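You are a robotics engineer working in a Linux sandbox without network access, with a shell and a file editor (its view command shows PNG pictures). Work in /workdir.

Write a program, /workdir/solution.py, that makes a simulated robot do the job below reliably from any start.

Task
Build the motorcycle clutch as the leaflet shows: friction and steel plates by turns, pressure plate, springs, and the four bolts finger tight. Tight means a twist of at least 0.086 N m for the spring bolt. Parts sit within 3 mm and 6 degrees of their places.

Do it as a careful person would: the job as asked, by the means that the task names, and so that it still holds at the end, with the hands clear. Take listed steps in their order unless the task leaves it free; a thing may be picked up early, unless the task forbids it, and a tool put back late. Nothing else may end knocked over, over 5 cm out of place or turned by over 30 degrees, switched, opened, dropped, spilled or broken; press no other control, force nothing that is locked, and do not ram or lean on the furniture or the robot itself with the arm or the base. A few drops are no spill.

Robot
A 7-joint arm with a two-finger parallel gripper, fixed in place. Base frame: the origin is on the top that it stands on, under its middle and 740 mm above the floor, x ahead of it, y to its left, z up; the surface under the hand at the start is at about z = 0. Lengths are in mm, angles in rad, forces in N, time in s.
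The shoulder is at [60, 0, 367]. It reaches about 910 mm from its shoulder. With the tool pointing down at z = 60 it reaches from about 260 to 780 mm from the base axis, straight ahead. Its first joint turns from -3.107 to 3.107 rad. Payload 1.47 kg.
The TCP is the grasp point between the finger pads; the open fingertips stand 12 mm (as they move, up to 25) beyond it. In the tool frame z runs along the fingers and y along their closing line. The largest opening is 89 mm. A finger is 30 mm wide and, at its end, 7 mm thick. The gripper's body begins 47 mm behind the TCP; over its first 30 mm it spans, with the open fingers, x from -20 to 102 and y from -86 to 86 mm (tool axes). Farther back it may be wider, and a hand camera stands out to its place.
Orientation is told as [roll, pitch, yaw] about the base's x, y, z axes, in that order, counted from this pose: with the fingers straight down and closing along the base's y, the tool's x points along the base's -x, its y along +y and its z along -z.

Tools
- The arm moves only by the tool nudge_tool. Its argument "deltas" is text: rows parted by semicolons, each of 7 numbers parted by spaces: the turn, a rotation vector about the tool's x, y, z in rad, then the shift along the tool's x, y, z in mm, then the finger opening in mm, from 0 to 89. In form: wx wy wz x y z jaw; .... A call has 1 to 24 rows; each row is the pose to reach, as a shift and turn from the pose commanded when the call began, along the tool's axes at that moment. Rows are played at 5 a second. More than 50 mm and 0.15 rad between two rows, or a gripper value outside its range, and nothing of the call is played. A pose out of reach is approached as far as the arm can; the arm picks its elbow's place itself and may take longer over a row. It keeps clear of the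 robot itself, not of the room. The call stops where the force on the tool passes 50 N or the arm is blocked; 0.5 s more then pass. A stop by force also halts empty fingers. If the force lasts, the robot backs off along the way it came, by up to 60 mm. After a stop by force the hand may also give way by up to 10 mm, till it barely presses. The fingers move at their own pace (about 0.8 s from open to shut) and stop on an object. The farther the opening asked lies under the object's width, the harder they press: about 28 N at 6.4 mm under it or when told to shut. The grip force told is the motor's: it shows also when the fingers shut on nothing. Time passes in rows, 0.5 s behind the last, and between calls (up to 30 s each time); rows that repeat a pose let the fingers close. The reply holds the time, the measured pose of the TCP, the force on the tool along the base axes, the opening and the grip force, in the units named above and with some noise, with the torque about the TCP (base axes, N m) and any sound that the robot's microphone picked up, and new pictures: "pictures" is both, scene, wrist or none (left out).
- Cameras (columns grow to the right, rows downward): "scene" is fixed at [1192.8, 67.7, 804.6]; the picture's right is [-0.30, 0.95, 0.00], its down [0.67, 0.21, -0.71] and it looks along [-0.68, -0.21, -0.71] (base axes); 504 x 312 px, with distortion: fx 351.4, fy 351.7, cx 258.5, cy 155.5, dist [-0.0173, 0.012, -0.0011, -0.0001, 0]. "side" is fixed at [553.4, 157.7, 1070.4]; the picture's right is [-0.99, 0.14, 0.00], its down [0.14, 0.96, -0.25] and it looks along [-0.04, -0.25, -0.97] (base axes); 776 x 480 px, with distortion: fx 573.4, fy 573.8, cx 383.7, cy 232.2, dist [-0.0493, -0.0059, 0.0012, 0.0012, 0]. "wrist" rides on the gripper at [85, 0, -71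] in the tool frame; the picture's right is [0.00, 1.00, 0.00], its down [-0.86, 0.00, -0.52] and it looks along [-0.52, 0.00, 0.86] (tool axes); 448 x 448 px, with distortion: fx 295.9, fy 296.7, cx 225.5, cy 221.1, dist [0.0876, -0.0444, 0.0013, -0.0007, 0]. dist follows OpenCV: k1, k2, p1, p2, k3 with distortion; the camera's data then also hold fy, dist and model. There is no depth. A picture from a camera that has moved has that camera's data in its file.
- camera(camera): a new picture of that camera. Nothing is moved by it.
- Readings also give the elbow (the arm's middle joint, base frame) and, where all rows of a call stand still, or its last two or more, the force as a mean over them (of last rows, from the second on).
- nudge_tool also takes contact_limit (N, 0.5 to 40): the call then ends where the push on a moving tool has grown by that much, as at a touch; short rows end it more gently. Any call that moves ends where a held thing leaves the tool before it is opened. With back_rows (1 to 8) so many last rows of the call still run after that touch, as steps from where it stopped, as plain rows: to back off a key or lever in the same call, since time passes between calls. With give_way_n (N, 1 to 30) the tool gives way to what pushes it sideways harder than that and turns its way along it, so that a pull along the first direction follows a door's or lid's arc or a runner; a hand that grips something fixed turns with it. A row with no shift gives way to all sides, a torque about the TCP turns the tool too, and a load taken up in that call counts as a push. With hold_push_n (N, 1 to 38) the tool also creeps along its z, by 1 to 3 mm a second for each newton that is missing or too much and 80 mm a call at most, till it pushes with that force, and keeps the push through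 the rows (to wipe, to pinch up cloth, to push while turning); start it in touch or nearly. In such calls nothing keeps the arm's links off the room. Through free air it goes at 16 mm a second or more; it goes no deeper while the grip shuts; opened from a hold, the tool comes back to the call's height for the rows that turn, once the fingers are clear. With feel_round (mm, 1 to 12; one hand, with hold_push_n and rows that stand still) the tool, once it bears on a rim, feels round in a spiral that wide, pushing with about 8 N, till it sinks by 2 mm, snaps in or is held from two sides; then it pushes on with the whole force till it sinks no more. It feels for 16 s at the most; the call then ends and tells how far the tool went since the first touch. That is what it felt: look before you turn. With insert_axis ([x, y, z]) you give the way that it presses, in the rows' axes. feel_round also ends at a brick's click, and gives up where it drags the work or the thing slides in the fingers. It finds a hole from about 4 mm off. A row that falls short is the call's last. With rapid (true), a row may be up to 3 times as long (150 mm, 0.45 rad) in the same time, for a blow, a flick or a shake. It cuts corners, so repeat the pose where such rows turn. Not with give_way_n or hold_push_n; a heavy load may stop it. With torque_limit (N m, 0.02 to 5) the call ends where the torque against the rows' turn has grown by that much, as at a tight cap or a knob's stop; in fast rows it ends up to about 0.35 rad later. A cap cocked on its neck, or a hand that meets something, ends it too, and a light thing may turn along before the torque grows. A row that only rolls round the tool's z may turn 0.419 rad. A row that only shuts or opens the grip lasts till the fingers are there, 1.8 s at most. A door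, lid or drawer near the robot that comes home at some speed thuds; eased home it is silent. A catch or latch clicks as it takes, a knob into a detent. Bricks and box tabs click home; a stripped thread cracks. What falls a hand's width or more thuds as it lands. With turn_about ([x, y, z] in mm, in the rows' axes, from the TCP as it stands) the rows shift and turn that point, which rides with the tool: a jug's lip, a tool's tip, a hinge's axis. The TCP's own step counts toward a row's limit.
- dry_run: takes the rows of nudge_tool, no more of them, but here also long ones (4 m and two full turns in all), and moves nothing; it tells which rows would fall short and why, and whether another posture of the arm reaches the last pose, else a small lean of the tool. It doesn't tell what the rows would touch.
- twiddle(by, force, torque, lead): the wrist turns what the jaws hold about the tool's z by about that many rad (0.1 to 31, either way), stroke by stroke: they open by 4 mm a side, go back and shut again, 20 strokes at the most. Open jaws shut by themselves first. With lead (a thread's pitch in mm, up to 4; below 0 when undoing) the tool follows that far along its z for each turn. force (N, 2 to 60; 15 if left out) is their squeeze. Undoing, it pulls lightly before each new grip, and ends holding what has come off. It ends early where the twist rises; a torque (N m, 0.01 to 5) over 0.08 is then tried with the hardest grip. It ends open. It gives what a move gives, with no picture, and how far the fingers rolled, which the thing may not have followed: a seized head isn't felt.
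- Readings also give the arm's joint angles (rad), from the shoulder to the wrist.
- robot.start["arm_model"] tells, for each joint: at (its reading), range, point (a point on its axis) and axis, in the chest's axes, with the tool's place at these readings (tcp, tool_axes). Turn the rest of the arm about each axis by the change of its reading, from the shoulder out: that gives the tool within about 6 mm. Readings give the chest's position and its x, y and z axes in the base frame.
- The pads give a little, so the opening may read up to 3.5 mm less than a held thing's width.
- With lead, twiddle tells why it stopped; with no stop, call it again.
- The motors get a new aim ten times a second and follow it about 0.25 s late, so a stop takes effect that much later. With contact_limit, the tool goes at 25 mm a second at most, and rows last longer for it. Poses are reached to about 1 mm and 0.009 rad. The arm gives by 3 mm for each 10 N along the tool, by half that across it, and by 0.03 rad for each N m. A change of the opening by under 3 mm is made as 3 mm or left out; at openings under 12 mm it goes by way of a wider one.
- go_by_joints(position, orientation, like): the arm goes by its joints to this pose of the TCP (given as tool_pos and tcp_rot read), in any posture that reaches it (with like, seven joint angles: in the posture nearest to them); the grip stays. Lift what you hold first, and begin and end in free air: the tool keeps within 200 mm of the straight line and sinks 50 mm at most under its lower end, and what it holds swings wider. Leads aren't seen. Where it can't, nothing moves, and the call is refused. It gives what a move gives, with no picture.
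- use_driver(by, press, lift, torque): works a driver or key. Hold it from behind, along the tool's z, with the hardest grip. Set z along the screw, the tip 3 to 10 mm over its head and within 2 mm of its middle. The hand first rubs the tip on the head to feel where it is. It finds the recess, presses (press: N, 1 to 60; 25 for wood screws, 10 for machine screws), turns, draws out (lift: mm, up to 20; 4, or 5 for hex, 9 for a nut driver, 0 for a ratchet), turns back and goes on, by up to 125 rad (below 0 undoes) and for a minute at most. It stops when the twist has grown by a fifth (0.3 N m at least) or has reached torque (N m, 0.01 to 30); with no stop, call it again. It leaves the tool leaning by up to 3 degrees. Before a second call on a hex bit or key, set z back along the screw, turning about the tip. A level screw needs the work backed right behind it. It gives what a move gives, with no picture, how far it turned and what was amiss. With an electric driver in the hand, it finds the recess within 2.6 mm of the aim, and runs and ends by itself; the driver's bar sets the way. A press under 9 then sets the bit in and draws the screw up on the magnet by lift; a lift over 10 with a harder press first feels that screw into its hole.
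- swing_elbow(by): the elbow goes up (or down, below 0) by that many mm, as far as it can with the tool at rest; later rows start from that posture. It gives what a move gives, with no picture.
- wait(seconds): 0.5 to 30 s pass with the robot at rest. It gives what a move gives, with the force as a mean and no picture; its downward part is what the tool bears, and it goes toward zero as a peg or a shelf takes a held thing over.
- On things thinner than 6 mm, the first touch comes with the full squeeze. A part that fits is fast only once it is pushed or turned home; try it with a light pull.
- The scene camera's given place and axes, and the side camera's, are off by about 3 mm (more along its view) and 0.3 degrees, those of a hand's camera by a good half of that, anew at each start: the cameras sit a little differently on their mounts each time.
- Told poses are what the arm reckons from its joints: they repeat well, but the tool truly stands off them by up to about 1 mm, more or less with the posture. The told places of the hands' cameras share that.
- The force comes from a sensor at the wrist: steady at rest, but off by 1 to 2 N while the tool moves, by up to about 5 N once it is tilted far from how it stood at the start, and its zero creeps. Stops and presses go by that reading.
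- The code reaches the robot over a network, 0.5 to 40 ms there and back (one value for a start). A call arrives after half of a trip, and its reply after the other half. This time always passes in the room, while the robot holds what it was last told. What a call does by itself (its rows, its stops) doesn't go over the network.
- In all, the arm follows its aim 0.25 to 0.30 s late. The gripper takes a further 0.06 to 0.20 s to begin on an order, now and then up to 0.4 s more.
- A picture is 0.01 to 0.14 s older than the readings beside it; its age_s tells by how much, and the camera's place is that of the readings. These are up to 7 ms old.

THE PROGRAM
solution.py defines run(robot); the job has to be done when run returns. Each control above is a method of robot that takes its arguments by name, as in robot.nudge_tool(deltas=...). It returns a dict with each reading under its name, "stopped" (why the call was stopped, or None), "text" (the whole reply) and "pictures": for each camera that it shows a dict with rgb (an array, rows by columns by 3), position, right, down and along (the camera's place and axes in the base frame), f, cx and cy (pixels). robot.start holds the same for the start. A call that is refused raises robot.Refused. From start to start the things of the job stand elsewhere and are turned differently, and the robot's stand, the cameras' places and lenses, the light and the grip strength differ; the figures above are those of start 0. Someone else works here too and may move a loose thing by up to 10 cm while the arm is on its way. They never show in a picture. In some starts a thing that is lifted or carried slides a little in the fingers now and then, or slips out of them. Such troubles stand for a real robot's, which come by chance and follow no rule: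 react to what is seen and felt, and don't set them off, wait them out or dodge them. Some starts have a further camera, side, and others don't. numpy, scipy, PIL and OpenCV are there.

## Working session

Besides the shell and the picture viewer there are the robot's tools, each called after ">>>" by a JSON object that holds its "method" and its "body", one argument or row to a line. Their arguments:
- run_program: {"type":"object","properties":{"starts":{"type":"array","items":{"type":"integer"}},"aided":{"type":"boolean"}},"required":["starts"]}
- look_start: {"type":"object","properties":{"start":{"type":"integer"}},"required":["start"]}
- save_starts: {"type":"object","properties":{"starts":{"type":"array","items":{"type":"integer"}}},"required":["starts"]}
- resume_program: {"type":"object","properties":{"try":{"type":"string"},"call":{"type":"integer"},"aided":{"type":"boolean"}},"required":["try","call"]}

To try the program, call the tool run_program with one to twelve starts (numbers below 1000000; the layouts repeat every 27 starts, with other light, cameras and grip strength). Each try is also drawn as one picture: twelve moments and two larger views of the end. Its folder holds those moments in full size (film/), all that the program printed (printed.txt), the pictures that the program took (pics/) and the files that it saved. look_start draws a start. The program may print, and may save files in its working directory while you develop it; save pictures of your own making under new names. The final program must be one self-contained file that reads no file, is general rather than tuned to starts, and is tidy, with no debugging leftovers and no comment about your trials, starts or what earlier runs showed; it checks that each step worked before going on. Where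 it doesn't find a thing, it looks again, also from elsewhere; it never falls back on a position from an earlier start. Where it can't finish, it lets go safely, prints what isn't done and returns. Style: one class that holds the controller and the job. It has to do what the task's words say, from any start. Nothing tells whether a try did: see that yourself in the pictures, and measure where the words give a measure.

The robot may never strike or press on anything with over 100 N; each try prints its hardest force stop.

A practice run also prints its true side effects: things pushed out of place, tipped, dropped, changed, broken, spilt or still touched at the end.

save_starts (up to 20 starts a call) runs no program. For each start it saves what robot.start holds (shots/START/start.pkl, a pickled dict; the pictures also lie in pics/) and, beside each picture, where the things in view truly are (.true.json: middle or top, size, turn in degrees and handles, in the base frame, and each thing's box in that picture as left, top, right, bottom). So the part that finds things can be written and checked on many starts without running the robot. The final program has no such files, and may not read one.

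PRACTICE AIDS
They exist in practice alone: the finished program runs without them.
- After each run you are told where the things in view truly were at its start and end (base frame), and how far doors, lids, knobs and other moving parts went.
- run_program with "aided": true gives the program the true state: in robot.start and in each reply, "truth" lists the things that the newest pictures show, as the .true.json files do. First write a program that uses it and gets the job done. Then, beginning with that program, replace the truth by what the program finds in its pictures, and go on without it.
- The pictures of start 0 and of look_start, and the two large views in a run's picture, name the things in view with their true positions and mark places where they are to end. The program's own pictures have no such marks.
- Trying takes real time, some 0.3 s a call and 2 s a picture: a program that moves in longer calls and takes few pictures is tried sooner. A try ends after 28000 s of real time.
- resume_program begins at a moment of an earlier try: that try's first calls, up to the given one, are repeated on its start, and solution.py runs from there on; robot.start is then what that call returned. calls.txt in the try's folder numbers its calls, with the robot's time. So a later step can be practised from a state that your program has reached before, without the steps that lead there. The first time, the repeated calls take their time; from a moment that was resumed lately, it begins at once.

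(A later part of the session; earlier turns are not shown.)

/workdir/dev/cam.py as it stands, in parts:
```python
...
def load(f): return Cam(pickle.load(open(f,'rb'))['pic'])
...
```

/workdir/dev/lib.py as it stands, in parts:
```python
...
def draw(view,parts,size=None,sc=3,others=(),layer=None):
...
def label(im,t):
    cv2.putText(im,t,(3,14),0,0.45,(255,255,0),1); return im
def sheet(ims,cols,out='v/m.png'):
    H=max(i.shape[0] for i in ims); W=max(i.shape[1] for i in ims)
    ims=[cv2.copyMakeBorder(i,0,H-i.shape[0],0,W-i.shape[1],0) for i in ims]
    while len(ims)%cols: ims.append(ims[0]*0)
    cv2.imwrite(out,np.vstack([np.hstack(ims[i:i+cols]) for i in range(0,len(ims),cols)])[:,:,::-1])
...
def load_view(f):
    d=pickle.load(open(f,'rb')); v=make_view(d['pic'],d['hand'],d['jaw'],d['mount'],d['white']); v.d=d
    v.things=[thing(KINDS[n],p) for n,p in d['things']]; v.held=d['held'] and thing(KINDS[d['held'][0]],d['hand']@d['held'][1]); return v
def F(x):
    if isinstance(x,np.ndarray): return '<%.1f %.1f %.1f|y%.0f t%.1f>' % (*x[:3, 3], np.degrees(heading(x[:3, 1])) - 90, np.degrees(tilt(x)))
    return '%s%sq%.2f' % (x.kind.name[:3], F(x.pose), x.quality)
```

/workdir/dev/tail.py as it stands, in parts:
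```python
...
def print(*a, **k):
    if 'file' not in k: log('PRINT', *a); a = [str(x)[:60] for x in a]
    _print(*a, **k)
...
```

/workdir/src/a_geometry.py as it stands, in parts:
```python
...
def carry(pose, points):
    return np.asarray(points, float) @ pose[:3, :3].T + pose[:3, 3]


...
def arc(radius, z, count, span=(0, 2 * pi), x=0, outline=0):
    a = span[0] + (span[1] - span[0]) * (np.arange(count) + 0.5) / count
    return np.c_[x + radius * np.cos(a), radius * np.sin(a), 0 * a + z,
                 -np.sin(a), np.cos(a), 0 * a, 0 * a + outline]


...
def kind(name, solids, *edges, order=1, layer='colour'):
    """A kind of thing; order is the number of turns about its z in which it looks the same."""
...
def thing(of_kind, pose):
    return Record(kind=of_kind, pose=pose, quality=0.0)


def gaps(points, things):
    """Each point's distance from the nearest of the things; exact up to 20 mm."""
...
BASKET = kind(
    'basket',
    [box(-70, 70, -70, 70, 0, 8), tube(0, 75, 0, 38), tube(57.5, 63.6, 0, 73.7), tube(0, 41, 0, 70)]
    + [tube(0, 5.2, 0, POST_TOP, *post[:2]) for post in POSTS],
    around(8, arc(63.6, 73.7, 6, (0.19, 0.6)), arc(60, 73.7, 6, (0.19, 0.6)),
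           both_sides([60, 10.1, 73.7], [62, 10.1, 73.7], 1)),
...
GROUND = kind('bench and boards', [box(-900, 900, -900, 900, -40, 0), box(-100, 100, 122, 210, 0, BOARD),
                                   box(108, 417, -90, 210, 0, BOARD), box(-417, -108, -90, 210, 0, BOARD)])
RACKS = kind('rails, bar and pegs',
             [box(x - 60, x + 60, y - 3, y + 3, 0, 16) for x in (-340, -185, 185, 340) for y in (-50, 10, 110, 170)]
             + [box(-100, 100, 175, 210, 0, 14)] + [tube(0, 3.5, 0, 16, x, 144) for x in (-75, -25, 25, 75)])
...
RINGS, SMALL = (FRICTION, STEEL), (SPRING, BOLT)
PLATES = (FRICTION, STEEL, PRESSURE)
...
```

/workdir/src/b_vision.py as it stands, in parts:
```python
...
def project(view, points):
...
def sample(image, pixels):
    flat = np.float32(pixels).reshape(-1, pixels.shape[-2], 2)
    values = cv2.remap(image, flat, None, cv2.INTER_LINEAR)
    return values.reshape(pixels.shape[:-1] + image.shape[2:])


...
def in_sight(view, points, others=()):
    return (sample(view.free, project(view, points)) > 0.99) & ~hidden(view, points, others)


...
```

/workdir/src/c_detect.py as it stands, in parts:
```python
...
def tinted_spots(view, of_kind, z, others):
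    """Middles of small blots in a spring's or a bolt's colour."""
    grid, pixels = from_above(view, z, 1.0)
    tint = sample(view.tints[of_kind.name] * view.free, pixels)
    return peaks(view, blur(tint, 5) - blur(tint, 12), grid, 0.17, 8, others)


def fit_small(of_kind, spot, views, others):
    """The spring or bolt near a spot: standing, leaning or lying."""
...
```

```bash
cd /workdir; dev/ctx 028_start28 10 8 170 | head -70
```

```text
 132   186  place  [<439.4 -323.8 132.0|y-225 t0.3> 0 [-0.7  0.4 -0.   2.1 -0.   0.6  0.1]] 
 136   191  sight_fitted fri<476.3 -287.8 56.8|y-226 t0.3>q0.61 v34 
 136   191  ===== steel plate 3
 138   195  inspect ste<610.7 -622.6 19.0|y-2 t0.4>q0.64  
 138   195  plan_grasp {cost=10.54 least=3.05 depth=6.55 width=17 opening=23 pose=<574.2 -583.9 36.4|y43 t17.6> touch=True total=14.80}  
 147   211    * nudge_tool stopped in row 7: the force on the tool changed by as much a [574.1, -584.1, 35.4] F [-0.1, 0.0, 0.5] w 23.1 
 149   214  pick  [16.80 ste<0.1 -45.6 32.4|y46 t17.5>q0.00 [-0.8  1.4 -0.   0.7  0.   0.7  1.5]] 
 150   215    measure_held ste<610.2 -622.0 33.7|y-2 t0.0>q0.59 [ste<-0.1 -45.1 32.8|y46 t17.5>q0.59 16.80 v38 true-est [ 0.8  0.  -0.7] tilt 0] 
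 150   215    plan_release {cost=0.12 step=step seat=<0.0 0.0 57.9|y-45 t0.0> pose=<438.6 -324.8 75.9|y-225 t17.5> rise=29.60 total=5.22}  
 151   216  place RAISED Setback('the steel plate slipped out of the fingers')
 151   216  PRINT Setback: the steel plate slipped out of the fingers.
 151   216  ===== steel plate 3
 155   222  inspect ste<598.4 -608.6 18.6|y-1 t0.6>q0.67  
 155   222  plan_grasp {cost=7.62 least=2.20 depth=5.70 width=17 opening=23 pose=<562.4 -571.5 37.3|y-136 t11.9> touch=False total=11.89}  
 168   242  pick  [16.80 ste<-0.1 46.7 28.0|y-134 t11.9>q0.00 [-0.9  1.4  0.   0.7 -0.   0.9 -1.6]] 
 169   243    measure_held ste<598.3 -608.0 35.1|y-1 t0.2>q0.66 [ste<0.2 46.7 27.7|y-135 t11.6>q0.66 16.80 v42 true-est [-0.3 -1.  -1.1] tilt 180] 
 169   243    plan_release {cost=0.42 step=step seat=<0.0 0.0 57.9|y-225 t0.0> pose=<512.2 -251.1 75.9|y-225 t11.6> rise=28.10 total=5.02}  
 173   249    measure_held ste<476.4 -287.0 119.0|y-90 t2.4>q0.61 [ste<0.5 46.5 29.1|y-134 t14.0>q0.61 16.80 v43 true-est [-0.4 -0.  -2. ] tilt 178] 
 175   251    measure_held ste<474.9 -287.7 102.8|y-90 t0.3>q0.60 [ste<0.1 46.7 29.5|y-134 t13.9>q0.60 16.80 v44 true-est [-0.9 -0.3 -0.8] tilt 180] 
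--
 356   506  plan_grasp {cost=0.12 least=5 depth=10.00 width=17 opening=23 pose=<332.4 -347.0 44.0|y-225 t0.8> touch=False total=0.71}  
 368   525  pick  [17.10 spr<0.1 0.0 25.8|y-225 t0.2>q0.00 [-0.9  0.5  0.   2.3 -0.   0.4 -0.1]] 
 369   525    measure_held spr<329.3 -343.5 29.4|y6 t2.4>q0.37 [spr<-3.5 -0.2 30.2|y-232 t3.1>q0.37 17.10 v88 true-est [ 2.7 -3.5  3.6] tilt 0] 
 369   525    plan_release {cost=0.10 step=step seat=<-19.1 -19.1 86.5|y-120 t0.0> pose=<506.1 -291.2 116.8|y-217 t3.1> rise=2.50 total=0.10}  
 373   531    measure_held spr<503.9 -286.9 129.7|y15 t0.0>q0.30 [spr<-3.3 -0.5 30.3|y-232 t3.2>q0.30 17.10 v89 true-est [ 3.1 -3.1  3.3] tilt 2] 
 375   533    measure_held spr<503.2 -287.4 112.8|y15 t0.1>q0.27 [spr<-3.3 -0.3 30.4|y-232 t3.2>q0.27 17.10 v90 true-est [ 2.8 -2.6  3.2] tilt 2] 
 378   537      * nudge_tool stopped in row 6: the force on the tool changed by as much a [506.4, -291.4, 134.6] F [0.6, -0.2, 0.4] w 17.1 
 378   537    feel_in  <506.4 -291.4 134.6|y-217 t3.1> 
 381   540  place  [<506.3 -291.8 167.2|y-217 t3.1> 0 [-0.6  0.4 -0.   1.9  0.   0.8  0. ]] 
 388   555  sight_fitted  v93 
 388   555  PRINT Setback: the spring is not in its seat.
 388   555  ===== spring 9
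 392   561  inspect spr<520.5 -296.9 84.3|y-37 t86.8>q0.61  (4s)
 392   561  plan_grasp {cost=2.08 least=1.50 depth=6.00 width=17 opening=23 pose=<513.5 -291.7 104.0|y-217 t51.6> touch=False total=9.28}  (11s)
 403   592  pick  [17.10 spr<-9.4 -0.0 19.1|y-177 t41.7>q0.00 [-0.5  0.7 -0.   2.5  0.1 -0.9  0. ]] 
 404   592    measure_held spr<519.9 -296.9 99.7|y-37 t86.9>q0.22 [spr<-9.4 -0.1 19.3|y-177 t41.7>q0.22 17.10 v98 true-est [ 0.1 -1.1  0.3] tilt 90] 
 404   592    plan_release {cost=0.97 step=step seat=<-19.1 -19.1 86.5|y-210 t0.0> pose=<509.1 -306.3 94.9|y-251 t41.7> rise=11.50 total=5.15}  
 409   601    measure_held spr<503.4 -287.3 130.1|y-75 t0.3>q0.21 [spr<-9.5 -0.1 19.4|y-177 t41.8>q0.21 17.10 v99 true-est [-0.4 -0.7 -1.1] tilt 177] 
 411   603    measure_held spr<502.1 -287.4 112.9|y-75 t0.1>q0.21 [spr<-9.6 -0.1 19.4|y-177 t41.8>q0.21 17.10 v100 true-est [-0.1 -0.6 -0.9] tilt 177] 
--
 482   697    plan_release {cost=0.05 step=step seat=<19.1 -19.1 86.5|y-15 t0.0> pose=<476.2 -259.7 112.3|y-210 t0.7> rise=4.00 total=1.46}  
 486   701    measure_held spr<475.5 -261.2 129.9|y-240 t0.5>q0.30 [spr<-0.5 0.4 25.7|y30 t0.8>q0.30 16.80 v115 true-est [ 0.5  0.2 -0.9] tilt 1] 
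 488   703    measure_held spr<475.7 -260.5 112.4|y-240 t0.2>q0.30 [spr<-0.6 0.0 25.9|y30 t0.9>q0.30 16.40 v116 true-est [ 0.3 -0.5 -0.4] tilt 1] 
 490   707    feel_in  <476.8 -260.3 117.0|y-210 t1.1> 
 493   711  place  [<476.3 -259.8 149.4|y-210 t1.1> 0 [-0.5  0.3 -0.   2.2 -0.   0.6 -0. ]] 
 497   716  sight_fitted spr<476.6 -260.9 88.2|y-225 t0.7>q0.51 v117 
 497   716  ===== bolt 12
 501   722  inspect bol<532.5 -342.9 82.5|y-220 t69.3>q0.29  (4s)
 501   722  plan_grasp   
 501   722  plan_grasp   
 501   722  PRINT Setback: there is no way to take the bolt.
 501   722  ===== bolt 12
 505   739  inspect bol<488.9 -357.9 91.6|y35 t67.2>q0.27  
 505   739  plan_grasp   (5s)
 505   739  plan_grasp {cost=2.58 least=1.50 depth=6.00 width=19 opening=25 pose=<485.5 -361.2 112.0|y-136 t43.0> touch=False total=4.13}  
 509   756  pick RAISED Setback('the bolt has moved')
 509   756  PRINT Setback: the bolt has moved.
 509   756  ===== bolt 12
 515   766  inspect bol<468.4 -364.6 93.3|y39 t68.5>q0.25  (5s)
 515   766  plan_grasp   (9s)
 515   766  plan_grasp {cost=1.62 least=1.50 depth=6.00 width=19 opening=25 pose=<459.7 -372.9 106.8|y44 t43.0> touch=False total=1.71}  
 519   785  pick RAISED Setback('the bolt has moved')
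 519   785  PRINT Setback: the bolt has moved.
 519   785  ===== bolt 12
 527   806  inspect   (14s)
 533   834  inspect   (17s)
 537   847  inspect bol<558.5 -296.9 116.0|y-253 t68.1>q0.27  (8s)
 537   847  plan_grasp {cost=0.31 least=1.50 depth=6.00 width=19 opening=25 pose=<549.3 -286.5 129.6|y-228 t43.0> touch=False total=2.06}  
 538   857  pick RAISED Setback('a pose is out of reach')
 538   857  PRINT Setback: a pose is out of reach.
```

```bash
cd /workdir; grep -H "slipped" runs/02[5-8]*/log.txt | grep PRINT | cut -c1-120; for r in 027_start27 027_start28 028_start28 028_start31 028_start35 028_start47; do echo $r; grep -B3 "RAISED.*slipped" runs/$r/log.txt | grep -v measure | cut -c1-150; done; dev/ctx 028_start31 24 8 170 | tail -40
```

```text
runs/027_start27/log.txt: 421   581  PRINT Setback: the spring slipped out of the fingers.
runs/028_start28/log.txt: 151   216  PRINT Setback: the steel plate slipped out of the fingers.
runs/028_start31/log.txt: 213   308  PRINT Setback: the steel plate slipped out of the fingers.
runs/028_start31/log.txt: 262   380  PRINT Setback: the friction plate slipped out of the fingers.
runs/028_start47/log.txt: 144   213  PRINT Setback: the steel plate slipped out of the fingers.
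027_start27
 420   579    plan_release {cost=0.13 step=step seat=<-19.1 19.1 86.5|y-45 t0.0> pose=<483.4 -199.9 116.1|y-210 t4.2> rise=2.50 total=0.60}  
 421   581    * nudge_tool stopped in row 4: the held thing left the tool; the commande [618.5, -112.4, 150.6] F [-0.3, -0.6, 0.2] w 0.0 
 421   581  place RAISED Setback('the spring slipped out of the fingers')
027_start28
028_start28
 149   214  pick  [16.80 ste<0.1 -45.6 32.4|y46 t17.5>q0.00 [-0.8  1.4 -0.   0.7  0.   0.7  1.5]] 
 150   215    plan_release {cost=0.12 step=step seat=<0.0 0.0 57.9|y-45 t0.0> pose=<438.6 -324.8 75.9|y-225 t17.5> rise=29.60 total=5.22}  
 151   216  place RAISED Setback('the steel plate slipped out of the fingers')
028_start31
 212   307    plan_release {cost=0.23 step=step seat=<0.0 0.0 62.5|y-90 t0.0> pose=<509.1 67.4 83.3|y-180 t0.6> rise=16.00 total=3.36}  
 213   308    * nudge_tool stopped in row 4: the held thing left the tool; the commande [372.0, 96.3, 160.6] F [0.0, 0.3, 0.2] w 0.0 
 213   308  place RAISED Setback('the steel plate slipped out of the fingers')
--
 261   379    plan_release {cost=0.22 step=step seat=<0.0 0.0 64.8|y-90 t0.0> pose=<509.4 63.4 84.0|y-180 t0.5> rise=15.20 total=3.78}  
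 262   380    * nudge_tool stopped in row 4: the held thing left the tool; the commande [747.3, 96.8, 161.2] F [-0.1, 0.3, 0.1] w 0.0 
 262   380  place RAISED Setback('the friction plate slipped out of the fingers')
028_start35
028_start47
 142   210    plan_release {cost=0.95 step=step seat=<0.0 0.0 57.9|y-225 t0.0> pose=<512.0 -67.4 79.5|y-225 t0.0> rise=31.10 total=7.01}  
 144   213    * go_by_joints the held thing left the tool; the commanded pose is now the  [508.7, -35.5, 161.1] F [0.2, -1.8, 0.0] w 0.0 
 144   213  place RAISED Setback('the steel plate slipped out of the fingers')
 745  1004      * nudge_tool stopped in row 3: the force on the tool changed by as much a [532.0, 155.3, 106.8] F [4.9, -2.1, -0.1] w 18.7 
 752  1010      * nudge_tool stopped in row 3: the force on the tool changed by as much a [535.7, 156.1, 107.2] F [-0.8, 0.0, -0.6] w 18.7 
 756  1013      * nudge_tool stopped in row 4: the force on the tool changed by as much a [533.0, 158.5, 106.7] F [1.8, -1.2, 0.4] w 18.7 
 757  1014    feel_in RAISED Setback('the bolt does not go in')
 757  1014  place RAISED Setback('the bolt does not go in')
 757  1014  PRINT Setback: the bolt does not go in.
 758  1015    measure_held bol<527.2 136.4 111.3|y-105 t0.1>q0.36 [bol<-10.4 -0.1 20.0|y-0 t66.5>q0.36 18.70 v134 true-est [ 0.8  0.6 -0.3] tilt 0] 
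 758  1015    plan_release {cost=1.51 step=step seat=<19.1 19.1 97.0|y-105 t0.0> pose=<533.7 156.6 94.9|y-104 t66.5> rise=6.50 total=2.79}  
 762  1019    measure_held bol<527.7 134.7 127.9|y-105 t0.4>q0.36 [bol<-10.5 -0.1 20.5|y0 t66.3>q0.36 18.70 v135 true-est [0.3 1.3 0.1] tilt 0] 
 764  1021    measure_held bol<528.4 134.4 112.5|y-105 t0.2>q0.36 [bol<-10.8 -0.0 20.7|y0 t66.2>q0.36 18.70 v136 true-est [ 0.6  1.6 -0.5] tilt 1] 
 767  1025      * nudge_tool stopped in row 6: the force on the tool changed by as much a [534.1, 157.0, 102.0] F [1.7, -0.9, 0.3] w 18.7 
 767  1025    feel_in  <534.1 157.0 102.0|y-104 t66.2> 
 770  1028  place  [<537.2 168.1 126.9|y-104 t66.2> 0 [ 0.7  1.2 -0.1  1.  -0.6  1.9 -0.6]] 
 774  1035  sight_fitted bol<528.4 134.6 101.9|y-44 t0.6>q0.36 v137 
--
 913  1485  place  [<489.9 136.0 163.5|y-165 t1.1> 0 [ 0.3  0.2 -0.   2.3 -0.   0.6  0.1]] 
 916  1489  sight_fitted bol<489.5 134.9 101.6|y-15 t1.8>q0.43 v157 
 922  1546    * twiddle  [490.6, 135.2, 128.5] F [0.5, 0.1, -0.4] w 19.3 {'fingers rolled': 13.003, 'strokes': 6}
 924  1595    * twiddle  [490.7, 135.5, 126.8] F [0.5, -0.1, -0.3] w 19.3 {'fingers rolled': 13.003, 'strokes': 6}
 926  1642    * twiddle the twist at the wrist rose to the torque asked for [490.2, 135.6, 125.1] F [0.4, 0.1, -0.3] w 19.3 {'fingers rolled': 10.734, 'strokes': 6}
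 938  1657  tighten  [0.12 0.17] 
 942  1661  sight_fitted bol<490.0 135.3 97.6|y19 t2.0>q0.38 v159 
 942  1661  ===== bolt 15
 950  1674  inspect bol<598.2 345.5 10.5|y63 t0.7>q0.36  
 950  1674  plan_grasp {cost=1.05 least=4 depth=7.00 width=14 opening=20 pose=<598.3 345.9 39.6|y-87 t0.7> touch=False total=1.10}  
 965  1696  pick  [12.10 bol<-0.4 -0.0 30.0|y-150 t0.3>q0.00 [ 0.6  1.   0.   1.4 -0.1  0.8 -1. ]] 
 966  1696    measure_held bol<598.1 345.3 26.2|y63 t0.7>q0.19 [bol<-0.6 -0.5 30.0|y-150 t0.3>q0.19 12.10 v164 true-est [0.9 1.7 0.8] tilt 1] 
 966  1696    plan_release {cost=0.09 step=step seat=<19.1 -19.1 97.0|y-15 t0.0> pose=<528.8 96.5 126.4|y-165 t0.3> rise=6.50 total=0.09}  
 970  1701    measure_held bol<529.6 96.4 128.3|y-15 t0.0>q0.15 [bol<0.1 -0.1 30.5|y-150 t0.2>q0.15 12.10 v165 true-est [ 0.4  0.6 -1.3] tilt 1] 
 972  1704    measure_held bol<528.4 97.1 111.5|y-15 t0.1>q0.11 [bol<0.5 -0.0 31.0|y-150 t0.3>q0.11 12.10 v166 true-est [ 0.6 -0.1 -0.5] tilt 1] 
 977  1708      * nudge_tool stopped in row 5: the force on the tool changed by as much a [528.1, 97.1, 135.3] F [0.7, 0.1, 0.1] w 12.1 
 977  1708    feel_in  <528.1 97.1 135.3|y-165 t0.3> 
 980  1712  place  [<527.8 96.6 167.6|y-165 t0.3> 0 [ 0.2  0.3 -0.   2.2 -0.   0.7 -0.1]] 
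 983  1716  sight_fitted bol<527.9 96.6 102.3|y-16 t2.1>q0.40 v167 
 989  1773    * twiddle  [528.8, 97.2, 129.5] F [0.2, 0.1, -0.4] w 19.3 {'fingers rolled': 13.003, 'strokes': 6}
 991  1823    * twiddle  [528.5, 97.1, 127.4] F [0.3, -0.2, -0.4] w 19.3 {'fingers rolled': 13.003, 'strokes': 6}
 993  1870    * twiddle the twist at the wrist rose to the torque asked for [528.7, 97.1, 126.6] F [0.6, 0.0, -0.5] w 19.3 {'fingers rolled': 10.088, 'strokes': 6}
1026  1902  tighten  [0.17 0.07 0.07 0.01 -0.01 -0.05 0.14 0.10 0.11 0.12 0.10 0.05 0.01 -0.05 0.09 0.15 0.10 0.06 -0.01 -0.06 0.11 0.16 0.09 0.06] 
1030  1907  sight_fitted bol<528.2 96.6 96.7|y-4 t0.7>q0.46 v169 
1030  1907  PRINT The clutch is built.
```

```bash
cd /workdir; cat > dev/t19.py <<'EOF'
exec(open('/workdir/dev/lib.py').read())
import sys
for r in sys.argv[1:]:
  for f in sorted(glob.glob('runs/%s*/v*.pkl'%r)):
    d=pickle.load(open(f,'rb'))
    if d['by']!='look_at': continue
    b=[p for n,p in d['things'] if n=='basket']
    if not b: continue
    v=load_view(f); B=b[0]
    if not (190<norm(v.pose[:3,3]-B[:3,3]-60*Z)<235): continue
    fit=[t for t in v.things if t.kind in PLATES and norm((t.pose-B)[:2,3])<3]
    n=len(fit)
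    if n>=8: continue
    z=51+2.3*n+1 if n<7 else 75.5
    pts=carry(B,arc(50,z,96)[:,:3]); ok=in_sight(v,pts,[thing(BASKET,B)])
    c=sample(v.rgb,project(v,pts))[ok]
    print(r,f[-8:-4],n,ok.sum(),np.median(c,0).round(0),'R/B',np.percentile(c[:,0]/(c[:,2]+1),[20,50,80]))
EOF
python3 dev/t19.py 027_start27 028_start28 028_start31 028_start35 028_start47; grep -n "look_at\|inspect" runs/028_start28/c.txt | tail -3 | cut -c1-100; python3 - <<'EOF'
import pickle,glob
for f in sorted(glob.glob('/workdir/runs/028_start28/v*.pkl')):
    d=pickle.load(open(f,'rb'))
    if 380<d['call']<395 or 497<d['call']<520: print(f[-8:],d['call'],d['by'])
EOF
```

```text
027_start27 v020 0 67 [82. 62. 47.] R/B [1.32 1.94 2.06]
027_start27 v027 1 74 [114. 119. 122.] R/B [0.89 0.93 1.  ]
027_start27 v034 2 87 [86. 64. 49.] R/B [1.36 1.87 2.05]
027_start27 v041 3 88 [104. 108. 112.] R/B [0.89 0.93 0.98]
027_start27 v048 4 89 [100.  72.  53.] R/B [1.48 1.92 2.01]
027_start27 v055 5 89 [121. 125. 129.] R/B [0.89 0.92 0.98]
027_start27 v062 6 92 [102.  72.  53.] R/B [1.44 1.91 2.  ]
027_start27 v069 7 96 [165. 172. 176.] R/B [0.92 0.93 0.95]
028_start28 v020 0 67 [97. 67. 50.] R/B [1.53 1.99 2.05]
028_start28 v027 1 73 [137. 138. 139.] R/B [0.89 0.99 1.03]
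028_start28 v034 2 88 [107.  77.  56.] R/B [1.32 1.94 2.03]
028_start28 v045 3 88 [117. 117. 115.] R/B [0.86 1.   1.05]
028_start28 v046 3 88 [201. 202. 206.] R/B [0.95 0.97 0.98]
028_start28 v053 4 89 [117.  82.  61.] R/B [1.69 1.95 2.02]
028_start28 v060 5 90 [127. 127. 125.] R/B [0.86 1.   1.05]
028_start28 v061 5 89 [198. 199. 204.] R/B [0.94 0.97 0.97]
028_start28 v068 6 93 [125.  87.  63.] R/B [1.51 1.97 2.04]
028_start28 v075 7 96 [165. 165. 164.] R/B [0.99 1.01 1.06]
028_start31 v020 0 67 [91. 65. 49.] R/B [1.6  1.89 2.04]
028_start31 v027 1 74 [162. 162. 163.] R/B [0.84 0.99 1.03]
028_start31 v034 2 87 [105.  73.  55.] R/B [1.47 1.9  2.01]
028_start31 v041 3 88 [160. 159. 160.] R/B [0.82 1.   1.02]
028_start31 v048 4 89 [112.  78.  57.] R/B [1.44 1.98 2.02]
028_start31 v061 5 89 [192. 192. 195.] R/B [0.81 0.99 1.02]
028_start31 v074 6 92 [133.  94.  71.] R/B [1.39 1.94 1.98]
028_start31 v081 7 96 [151. 151. 148.] R/B [0.99 1.01 1.04]
028_start35 v020 0 67 [97. 67. 50.] R/B [1.43 1.98 2.08]
028_start35 v027 1 74 [148. 147. 147.] R/B [0.78 0.99 1.07]
028_start35 v028 1 71 [205. 205. 207.] R/B [0.83 0.98 1.01]
028_start35 v035 2 88 [99. 70. 52.] R/B [1.46 1.85 2.05]
028_start35 v042 3 88 [127. 124. 122.] R/B [0.73 1.02 1.07]
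028_start35 v043 3 89 [178. 177. 180.] R/B [0.91 0.99 1.01]
028_start35 v050 4 89 [101.  72.  54.] R/B [1.46 1.98 2.07]
028_start35 v057 5 89 [138. 136. 137.] R/B [0.74 1.02 1.06]
028_start35 v058 5 92 [209. 209. 212.] R/B [0.83 0.98 0.99]
028_start35 v065 6 92 [110.  77.  59.] R/B [1.5  1.98 2.08]
028_start35 v072 7 96 [188. 185. 182.] R/B [1.01 1.02 1.05]
028_start47 v020 0 68 [84. 58. 44.] R/B [1.48 2.02 2.11]
028_start47 v027 1 73 [133. 132. 129.] R/B [0.96 1.01 1.02]
028_start47 v034 2 88 [110.  80.  61.] R/B [1.5  1.87 1.99]
028_start47 v039 3 88 [96. 69. 51.] R/B [1.62 1.95 2.02]
028_start47 v040 3 92 [92. 68. 49.] R/B [1.46 1.96 2.02]
028_start47 v047 4 89 [104.  73.  54.] R/B [1.7  1.96 2.02]
028_start47 v054 5 91 [205. 206. 210.] R/B [0.87 0.97 1.01]
028_start47 v061 6 93 [113.  80.  60.] R/B [1.58 1.94 2.02]
028_start47 v068 7 96 [154. 154. 152.] R/B [0.98 1.01 1.03]
539:539 set_opening look_at nudge_tool  0.0000 0.0000 0.0000 0.000 0.000 0.000 89.0 {} -> [544.4, -2
563:563 set_opening look_at nudge_tool  0.0000 0.0000 0.0000 0.000 0.000 0.000 89.0 {} -> [485.4, -3
571:571 set_opening look_at nudge_tool  0.0000 0.0000 0.0000 0.000 0.000 0.000 89.0 {} -> [460.5, -3
v091.pkl 384 look_at
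v092.pkl 386 look_at
v093.pkl 388 look_at
v094.pkl 390 look_at
v095.pkl 392 look_at
v118.pkl 499 look_at
v119.pkl 501 look_at
v120.pkl 503 look_at
v121.pkl 505 look_at
v122.pkl 509 pick
v123.pkl 513 look_at
v124.pkl 515 look_at
v125.pkl 519 pick
```

```bash
cd /workdir; cat > dev/t20.py <<'EOF'
exec(open('/workdir/dev/lib.py').read())
import sys
ims=[]
for k in sys.argv[2:]:
    v=load_view(glob.glob('runs/%s*/v%03d.pkl'%(sys.argv[1],int(k)))[0])
    ps=[t for t in v.things if t.kind in SMALL]
    ims.append(label(draw(v,ps,sc=1.2),'%s %s'%(k,v.d['by'])))
    ims.append(cv2.resize(np.uint8(np.dstack([v.tints['bolt'],v.tints['bolt'],v.tints['spring']])*255),None,fx=1.2,fy=1.2))
sheet(ims[::2]+ims[1::2],len(ims)//2)
EOF
python3 dev/t20.py 028_start28 118 119 120
```

```text
(no output)
```

View /workdir/v/m.png

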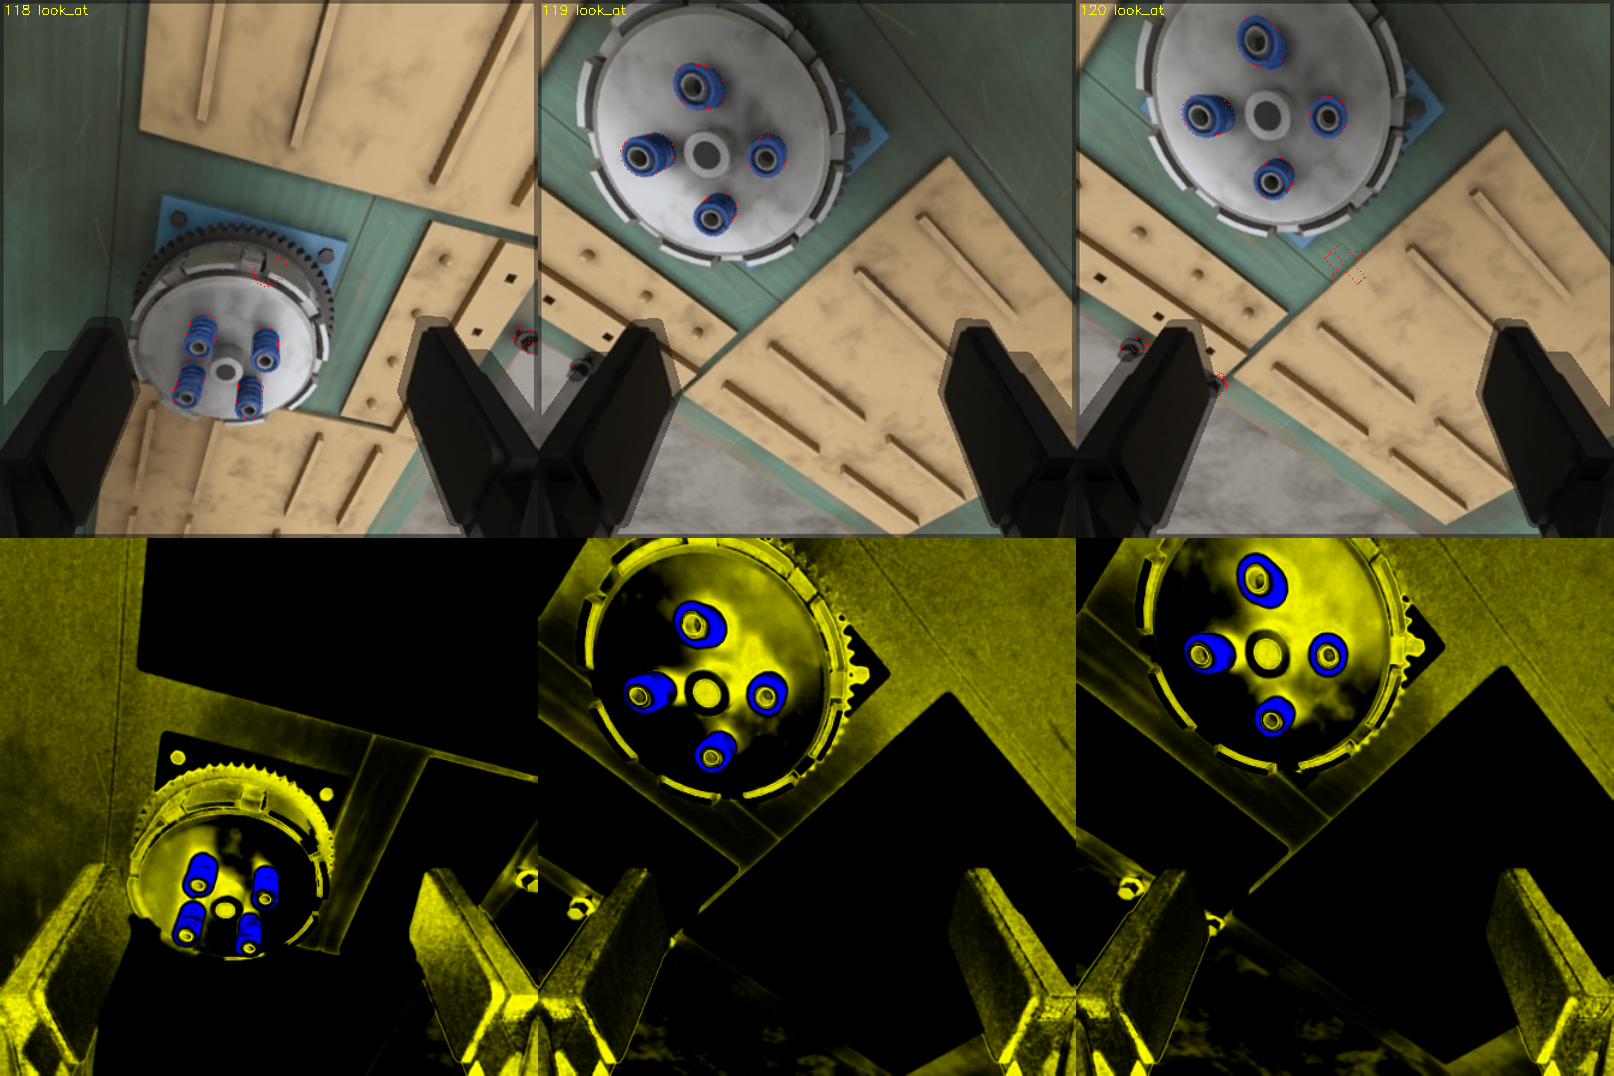

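```bash
cd /workdir; cat > dev/t21.py <<'EOF'
# two-view small-part detections, true vs false
exec(open('/workdir/dev/lib.py').read())
import sys
out=[]
for r in sys.argv[1:]:
  fs=sorted(glob.glob('runs/%s*/v*.pkl'%r)); D=[pickle.load(open(f,'rb')) for f in fs]
  for i in range(len(fs)-1):
    a,b=D[i],D[i+1]
    if a['by']!='look_at' or b['by']!='look_at' or not a['truth']: continue
    va,vb=load_view(fs[i]),load_view(fs[i+1])
    pa=va.pose[:3,3]+190*va.pose[:3,2]; pb=vb.pose[:3,3]+190*vb.pose[:3,2]
    if norm(pa-pb)>8: continue
    spot=(pa+pb)/2; views=[va,vb]
    B=[t for t in va.things if t.kind is BASKET][0]
    fitted=[t for t in va.things if t.kind.edges is not None and t.kind is not BASKET and (norm((t.pose-B.pose)[:2,3])<1 or abs(norm((t.pose-B.pose)[:2,3])-27)<.01)]
    others=[B]+fitted; solid=others+[t for t in va.things if t.kind is RACKS]; solid.append(thing(GROUND,solid[-1].pose))
    T=[t for d in (a,b) for t in (d['truth']['things'] if isinstance(d['truth'],dict) else d['truth'])]
    found=[]
    for k in SMALL:
      for v in views:
        for blot in tinted_spots(v,k,spot[2],others):
          if norm(blot-spot)<60 and gaps(blot[None],found)[0]>3:
            p=fit_small(k,blot,views,others)
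            if p.quality<.15: continue
            e=min([norm(np.array(t['centre'])-p.pose[:3,3]) for t in T if k.name in t['name']]+[99])
            if e<4: found.append(p)
            pts=carry(p.pose,k.edges[:,:3]*.7); sh=[];br=[]
            for w in views:
                ok=in_sight(w,pts,others); px=project(w,pts)[ok]
                sh.append(sample(w.tints[k.name],px).mean() if ok.sum()>5 else np.nan)
                br.append(np.median(sample(w.rgb,px).mean(1)) if ok.sum()>5 else np.nan)
            g=gaps(carry(p.pose,k.edges[:,:3]),solid).min()
            print(r[-2:],fs[i][-8:-4],'TRUE ' if e<4 else 'false',F(p),'e%.1f'%e,'tint',np.round(sh,2),'br',np.round(br),'gap %.1f'%g,flush=True)
EOF
(python3 dev/t21.py 027_start27 028_start28 028_start31 > v/a.txt &  python3 dev/t21.py 028_start35 028_start47 > v/b.txt; wait); cat v/a.txt v/b.txt > v/c.txt; wc -l v/c.txt; grep TRUE v/c.txt | awk 'NR%3==0' | cut -c1-130; echo; grep false v/c.txt | awk 'NR%2==0' | cut -c1-130 | head -60
```

```text
209 v/c.txt
27 v075 TRUE  bol<632.9 -55.5 15.3|y15 t1.2>q0.53 e2.2 tint [0.94 0.57] br [70. 38.] gap -6.1
27 v091 TRUE  spr<618.4 -112.5 18.1|y-182 t0.3>q0.68 e1.9 tint [0.97 0.93] br [62. 62.] gap 0.9
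27 v096 TRUE  spr<621.0 -113.0 18.4|y-270 t0.7>q0.67 e2.4 tint [0.93 0.93] br [59. 62.] gap 1.2
27 v104 TRUE  spr<394.1 -0.3 14.3|y16 t89.7>q0.56 e1.8 tint [0.76 0.6 ] br [59. 62.] gap -0.5
27 v123 TRUE  bol<632.7 -55.6 15.5|y17 t1.0>q0.53 e2.3 tint [0.68 0.57] br [38. 31.] gap -6.0
27 v135 TRUE  bol<578.5 41.7 11.6|y79 t0.8>q0.37 e1.6 tint [0.78 0.88] br [45. 41.] gap 0.3
28 v076 TRUE  spr<468.9 -408.3 12.1|y-0 t0.2>q0.67 e1.1 tint [0.98 0.94] br [91. 63.] gap 1.4
28 v084 TRUE  bol<287.2 -370.3 14.3|y16 t0.7>q0.56 e0.5 tint [0.49 0.87] br [59. 78.] gap -6.6
28 v110 TRUE  spr<400.5 -445.0 18.2|y87 t1.1>q0.66 e1.3 tint [0.87 0.98] br [87. 85.] gap 1.4
28 v126 TRUE  spr<449.7 -287.5 87.8|y86 t1.8>q0.58 e1.0 tint [0.35 0.5 ] br [100.  94.] gap -1.0
31 v082 TRUE  spr<476.9 199.2 11.6|y-0 t1.5>q0.63 e1.5 tint [0.95 0.93] br [64. 66.] gap 1.6
31 v095 TRUE  spr<477.3 199.3 11.9|y-90 t1.2>q0.64 e1.4 tint [0.97 0.97] br [75. 81.] gap 2.0
31 v119 TRUE  spr<317.8 171.2 13.9|y39 t86.3>q0.59 e1.5 tint [0.75 0.61] br [72. 77.] gap -0.1
31 v150 TRUE  bol<598.2 345.7 10.5|y63 t0.5>q0.42 e1.6 tint [0.8  0.59] br [85. 66.] gap 0.5
31 v160 TRUE  bol<598.1 345.6 10.5|y2 t0.9>q0.37 e1.7 tint [0.79 0.63] br [51. 54.] gap 0.4
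35 v073 TRUE  spr<502.2 -13.0 17.9|y0 t1.1>q0.66 e0.9 tint [0.65 0.87] br [78. 87.] gap 1.3
35 v089 TRUE  spr<528.9 48.8 12.0|y88 t0.5>q0.64 e1.3 tint [0.99 0.99] br [75. 84.] gap 1.4
47 v077 TRUE  spr<614.4 -37.2 17.9|y-181 t0.5>q0.67 e1.1 tint [0.94 0.98] br [68. 87.] gap 1.2
47 v085 TRUE  bol<600.2 3.1 17.7|y-174 t1.7>q0.53 e1.1 tint [0.83 0.47] br [80. 45.] gap 0.8
47 v106 TRUE  bol<600.1 3.3 17.5|y68 t0.5>q0.49 e0.8 tint [0.58 0.52] br [49. 47.] gap 0.7
47 v139 TRUE  bol<610.0 82.6 11.2|y-229 t0.2>q0.39 e0.4 tint [0.77 0.69] br [45. 52.] gap 0.4

27 v112 false bol<883.6 -223.3 2.7|y46 t85.5>q0.22 e99.0 tint [0.22 0.37] br [112.  85.] gap -7.5
28 v076 false bol<476.6 -361.2 4.1|y-109 t36.6>q0.33 e99.0 tint [0.69 0.9 ] br [41. 45.] gap -8.8
28 v094 false bol<477.7 -286.6 79.9|y-216 t9.4>q0.35 e99.0 tint [0.86 0.4 ] br [ 65. 123.] gap -4.1
28 v094 false bol<476.3 -257.8 81.4|y52 t11.2>q0.23 e99.0 tint [0.31 0.41] br [116.  96.] gap -4.9
28 v118 false bol<475.5 -288.2 79.5|y-184 t6.2>q0.29 e99.0 tint [ nan 0.86] br [nan 54.] gap -3.4
28 v118 false bol<532.5 -342.8 82.5|y-219 t69.4>q0.28 e99.0 tint [0.74 0.07] br [ 56. 103.] gap 6.7
28 v118 false bol<508.1 -292.1 89.1|y-235 t79.9>q0.16 e99.0 tint [0.   0.14] br [ 65. 121.] gap -4.9
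28 v120 false bol<488.8 -358.1 90.9|y36 t67.0>q0.28 e99.0 tint [0.07 0.64] br [117.  60.] gap 7.9
28 v123 false bol<468.4 -316.1 90.0|y-6 t86.4>q0.19 e99.0 tint [0.03 0.45] br [129.  80.] gap -5.5
28 v123 false bol<470.3 -363.0 100.0|y42 t67.9>q0.26 e99.0 tint [0.02 0.53] br [130.  91.] gap 17.1
28 v126 false bol<458.2 -300.6 108.2|y27 t18.9>q0.29 e99.0 tint [0.37 0.12] br [109.  84.] gap 7.9
28 v126 false bol<415.2 -346.3 99.9|y-112 t70.0>q0.20 e99.0 tint [0.63 0.09] br [ 88. 116.] gap 20.0
28 v126 false bol<404.5 -332.1 96.0|y-123 t68.5>q0.18 e99.0 tint [0.63 0.04] br [ 85. 121.] gap 20.0
28 v126 false bol<472.4 -290.1 93.0|y33 t34.2>q0.30 e99.0 tint [0.52 0.42] br [53. 98.] gap -5.7
28 v129 false spr<497.3 -275.5 110.7|y-93 t22.8>q0.23 e26.9 tint [0.42 0.  ] br [ 70. 114.] gap 1.4
28 v129 false spr<497.5 -289.5 97.2|y25 t61.0>q0.38 e11.9 tint [0.12 0.55] br [128.  74.] gap -7.0
28 v129 false spr<471.1 -315.8 98.8|y12 t45.6>q0.37 e12.8 tint [0.13 0.56] br [128.  96.] gap -5.0
28 v129 false bol<467.2 -250.4 98.5|y-162 t89.6>q0.19 e99.0 tint [0.45 0.45] br [ 80. 102.] gap -1.8
28 v129 false bol<488.7 -268.4 106.5|y-32 t13.3>q0.19 e99.0 tint [0.54 0.26] br [ 97. 115.] gap 0.3
28 v129 false bol<397.2 -301.4 104.1|y53 t60.2>q0.30 e99.0 tint [0.05 0.52] br [112.  67.] gap 20.0
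28 v132 false spr<484.3 -316.4 100.5|y-12 t60.6>q0.34 e15.8 tint [0.55 0.19] br [ 91. 209.] gap -4.7
28 v132 false spr<510.2 -290.4 101.3|y-205 t53.4>q0.32 e16.4 tint [0.55 0.11] br [ 88. 206.] gap -3.9
28 v132 false spr<502.5 -287.1 100.2|y-0 t3.3>q0.27 e13.2 tint [0.24 0.27] br [100. 111.] gap -0.4
28 v132 false bol<551.7 -331.4 115.6|y-33 t72.2>q0.18 e99.0 tint [0.54 0.  ] br [ 72. 178.] gap 20.0
28 v132 false bol<493.7 -294.2 110.7|y59 t28.2>q0.24 e99.0 tint [0.22 0.01] br [177. 155.] gap 4.4
28 v132 false bol<543.7 -266.4 105.4|y41 t89.1>q0.20 e99.0 tint [0.33 0.55] br [43. 72.] gap 20.0
28 v134 false spr<502.4 -289.8 103.0|y-93 t26.7>q0.37 e16.2 tint [0.15 0.66] br [148. 106.] gap -3.3
28 v137 false spr<491.4 -325.9 113.5|y-1 t18.1>q0.29 e32.5 tint [0.63 0.  ] br [ 91. 185.] gap 8.7
28 v137 false bol<506.5 -312.8 128.9|y-148 t20.9>q0.22 e99.0 tint [0.64 0.  ] br [ 82. 161.] gap 20.0
28 v137 false bol<525.4 -360.2 109.7|y-82 t73.1>q0.15 e99.0 tint [0.51 0.  ] br [ 96. 166.] gap 20.0
28 v137 false bol<555.3 -321.7 108.7|y-233 t74.9>q0.25 e99.0 tint [0.61 0.11] br [38. 86.] gap 20.0
28 v140 false spr<470.0 -325.4 110.0|y-1 t11.0>q0.26 e26.0 tint [0.68 0.04] br [ 87. 177.] gap 3.5
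28 v140 false bol<452.2 -381.6 120.6|y22 t72.2>q0.24 e99.0 tint [0.19 0.04] br [ 98. 130.] gap 20.0
28 v140 false bol<491.6 -309.9 121.7|y27 t22.6>q0.34 e99.0 tint [0.11 0.61] br [82. 79.] gap 13.1
28 v140 false bol<533.8 -353.2 116.1|y-214 t79.5>q0.21 e99.0 tint [0.1 0.7] br [73. 67.] gap 20.0
28 v144 false bol<498.7 -315.9 128.0|y-98 t14.9>q0.19 e99.0 tint [0.51 0.01] br [ 94. 138.] gap 20.0
28 v144 false bol<493.6 -376.5 119.3|y-223 t74.2>q0.24 e99.0 tint [0.41 0.04] br [ 93. 128.] gap 20.0
28 v147 false spr<455.3 -307.4 114.1|y-1 t19.4>q0.28 e34.3 tint [0.66 0.  ] br [ 73. 121.] gap 9.7
28 v147 false bol<479.6 -388.5 119.8|y-223 t73.4>q0.27 e99.0 tint [0.26 0.07] br [ 65. 118.] gap 20.0
28 v147 false bol<453.7 -371.5 122.2|y29 t67.0>q0.23 e99.0 tint [0.69 0.03] br [ 72. 128.] gap 20.0
28 v149 false spr<487.7 -300.1 120.7|y-88 t25.2>q0.21 e38.7 tint [0.36 0.  ] br [ 93. 135.] gap 12.9
28 v149 false spr<509.2 -279.1 123.6|y85 t23.7>q0.22 e37.9 tint [0.38 0.  ] br [ 84. 114.] gap 14.6
28 v149 false spr<463.7 -300.7 116.5|y-2 t17.7>q0.26 e35.0 tint [0.   0.58] br [215.  83.] gap 9.3
28 v149 false spr<483.2 -321.4 115.0|y-186 t20.4>q0.24 e29.6 tint [0.01 0.38] br [175. 104.] gap 5.3
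28 v149 false bol<546.5 -288.0 131.7|y-143 t66.8>q0.19 e99.0 tint [0.4  0.26] br [77. 57.] gap 20.0
28 v149 false bol<545.4 -321.3 120.6|y-228 t73.1>q0.26 e99.0 tint [0.08 0.59] br [110.  45.] gap 20.0
28 v149 false bol<485.4 -357.7 131.4|y-113 t90.0>q0.22 e99.0 tint [0.   0.27] br [170. 116.] gap 20.0
31 v090 false bol<563.4 168.1 -0.0|y62 t21.6>q0.33 e99.0 tint [0.53 0.57] br [39. 34.] gap -10.3
31 v103 false bol<455.1 167.9 0.6|y1 t23.3>q0.38 e99.0 tint [0.61 0.84] br [45. 75.] gap -9.7
35 v099 false bol<561.1 117.4 79.8|y-51 t18.2>q0.24 e99.0 tint [0.19 0.45] br [157.  99.] gap -4.8
35 v099 false bol<465.7 142.4 98.6|y-9 t69.9>q0.26 e99.0 tint [0.53 0.08] br [71. 66.] gap 15.5
35 v099 false bol<519.9 158.8 76.9|y-30 t22.7>q0.19 e99.0 tint [0.3 nan] br [114.  nan] gap -6.3
35 v102 false spr<606.8 33.4 67.8|y-3 t7.8>q0.18 e57.7 tint [0.   0.67] br [184. 103.] gap 20.0
35 v102 false bol<615.9 136.0 80.0|y-8 t70.2>q0.19 e99.0 tint [0.59 0.27] br [65. 62.] gap 7.2
35 v105 false spr<624.6 52.4 60.9|y-270 t89.0>q0.21 e55.2 tint [0.48 0.  ] br [79. 94.] gap 20.0
35 v105 false bol<590.0 79.9 63.1|y-33 t68.9>q0.20 e99.0 tint [0.59 0.58] br [71. 46.] gap -1.2
35 v105 false bol<580.0 74.4 64.0|y-58 t69.0>q0.29 e99.0 tint [0.52 0.71] br [92. 68.] gap -3.0
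35 v108 false spr<595.3 36.4 50.5|y-174 t20.6>q0.25 e40.8 tint [0.   0.96] br [125.  92.] gap 20.0
35 v108 false bol<569.5 70.7 60.3|y-50 t75.4>q0.19 e99.0 tint [0.12 0.71] br [115.  67.] gap -3.0
35 v111 false spr<607.7 34.9 47.8|y-86 t25.5>q0.24 e38.0 tint [0.86 0.  ] br [ 96. 110.] gap 20.0
```

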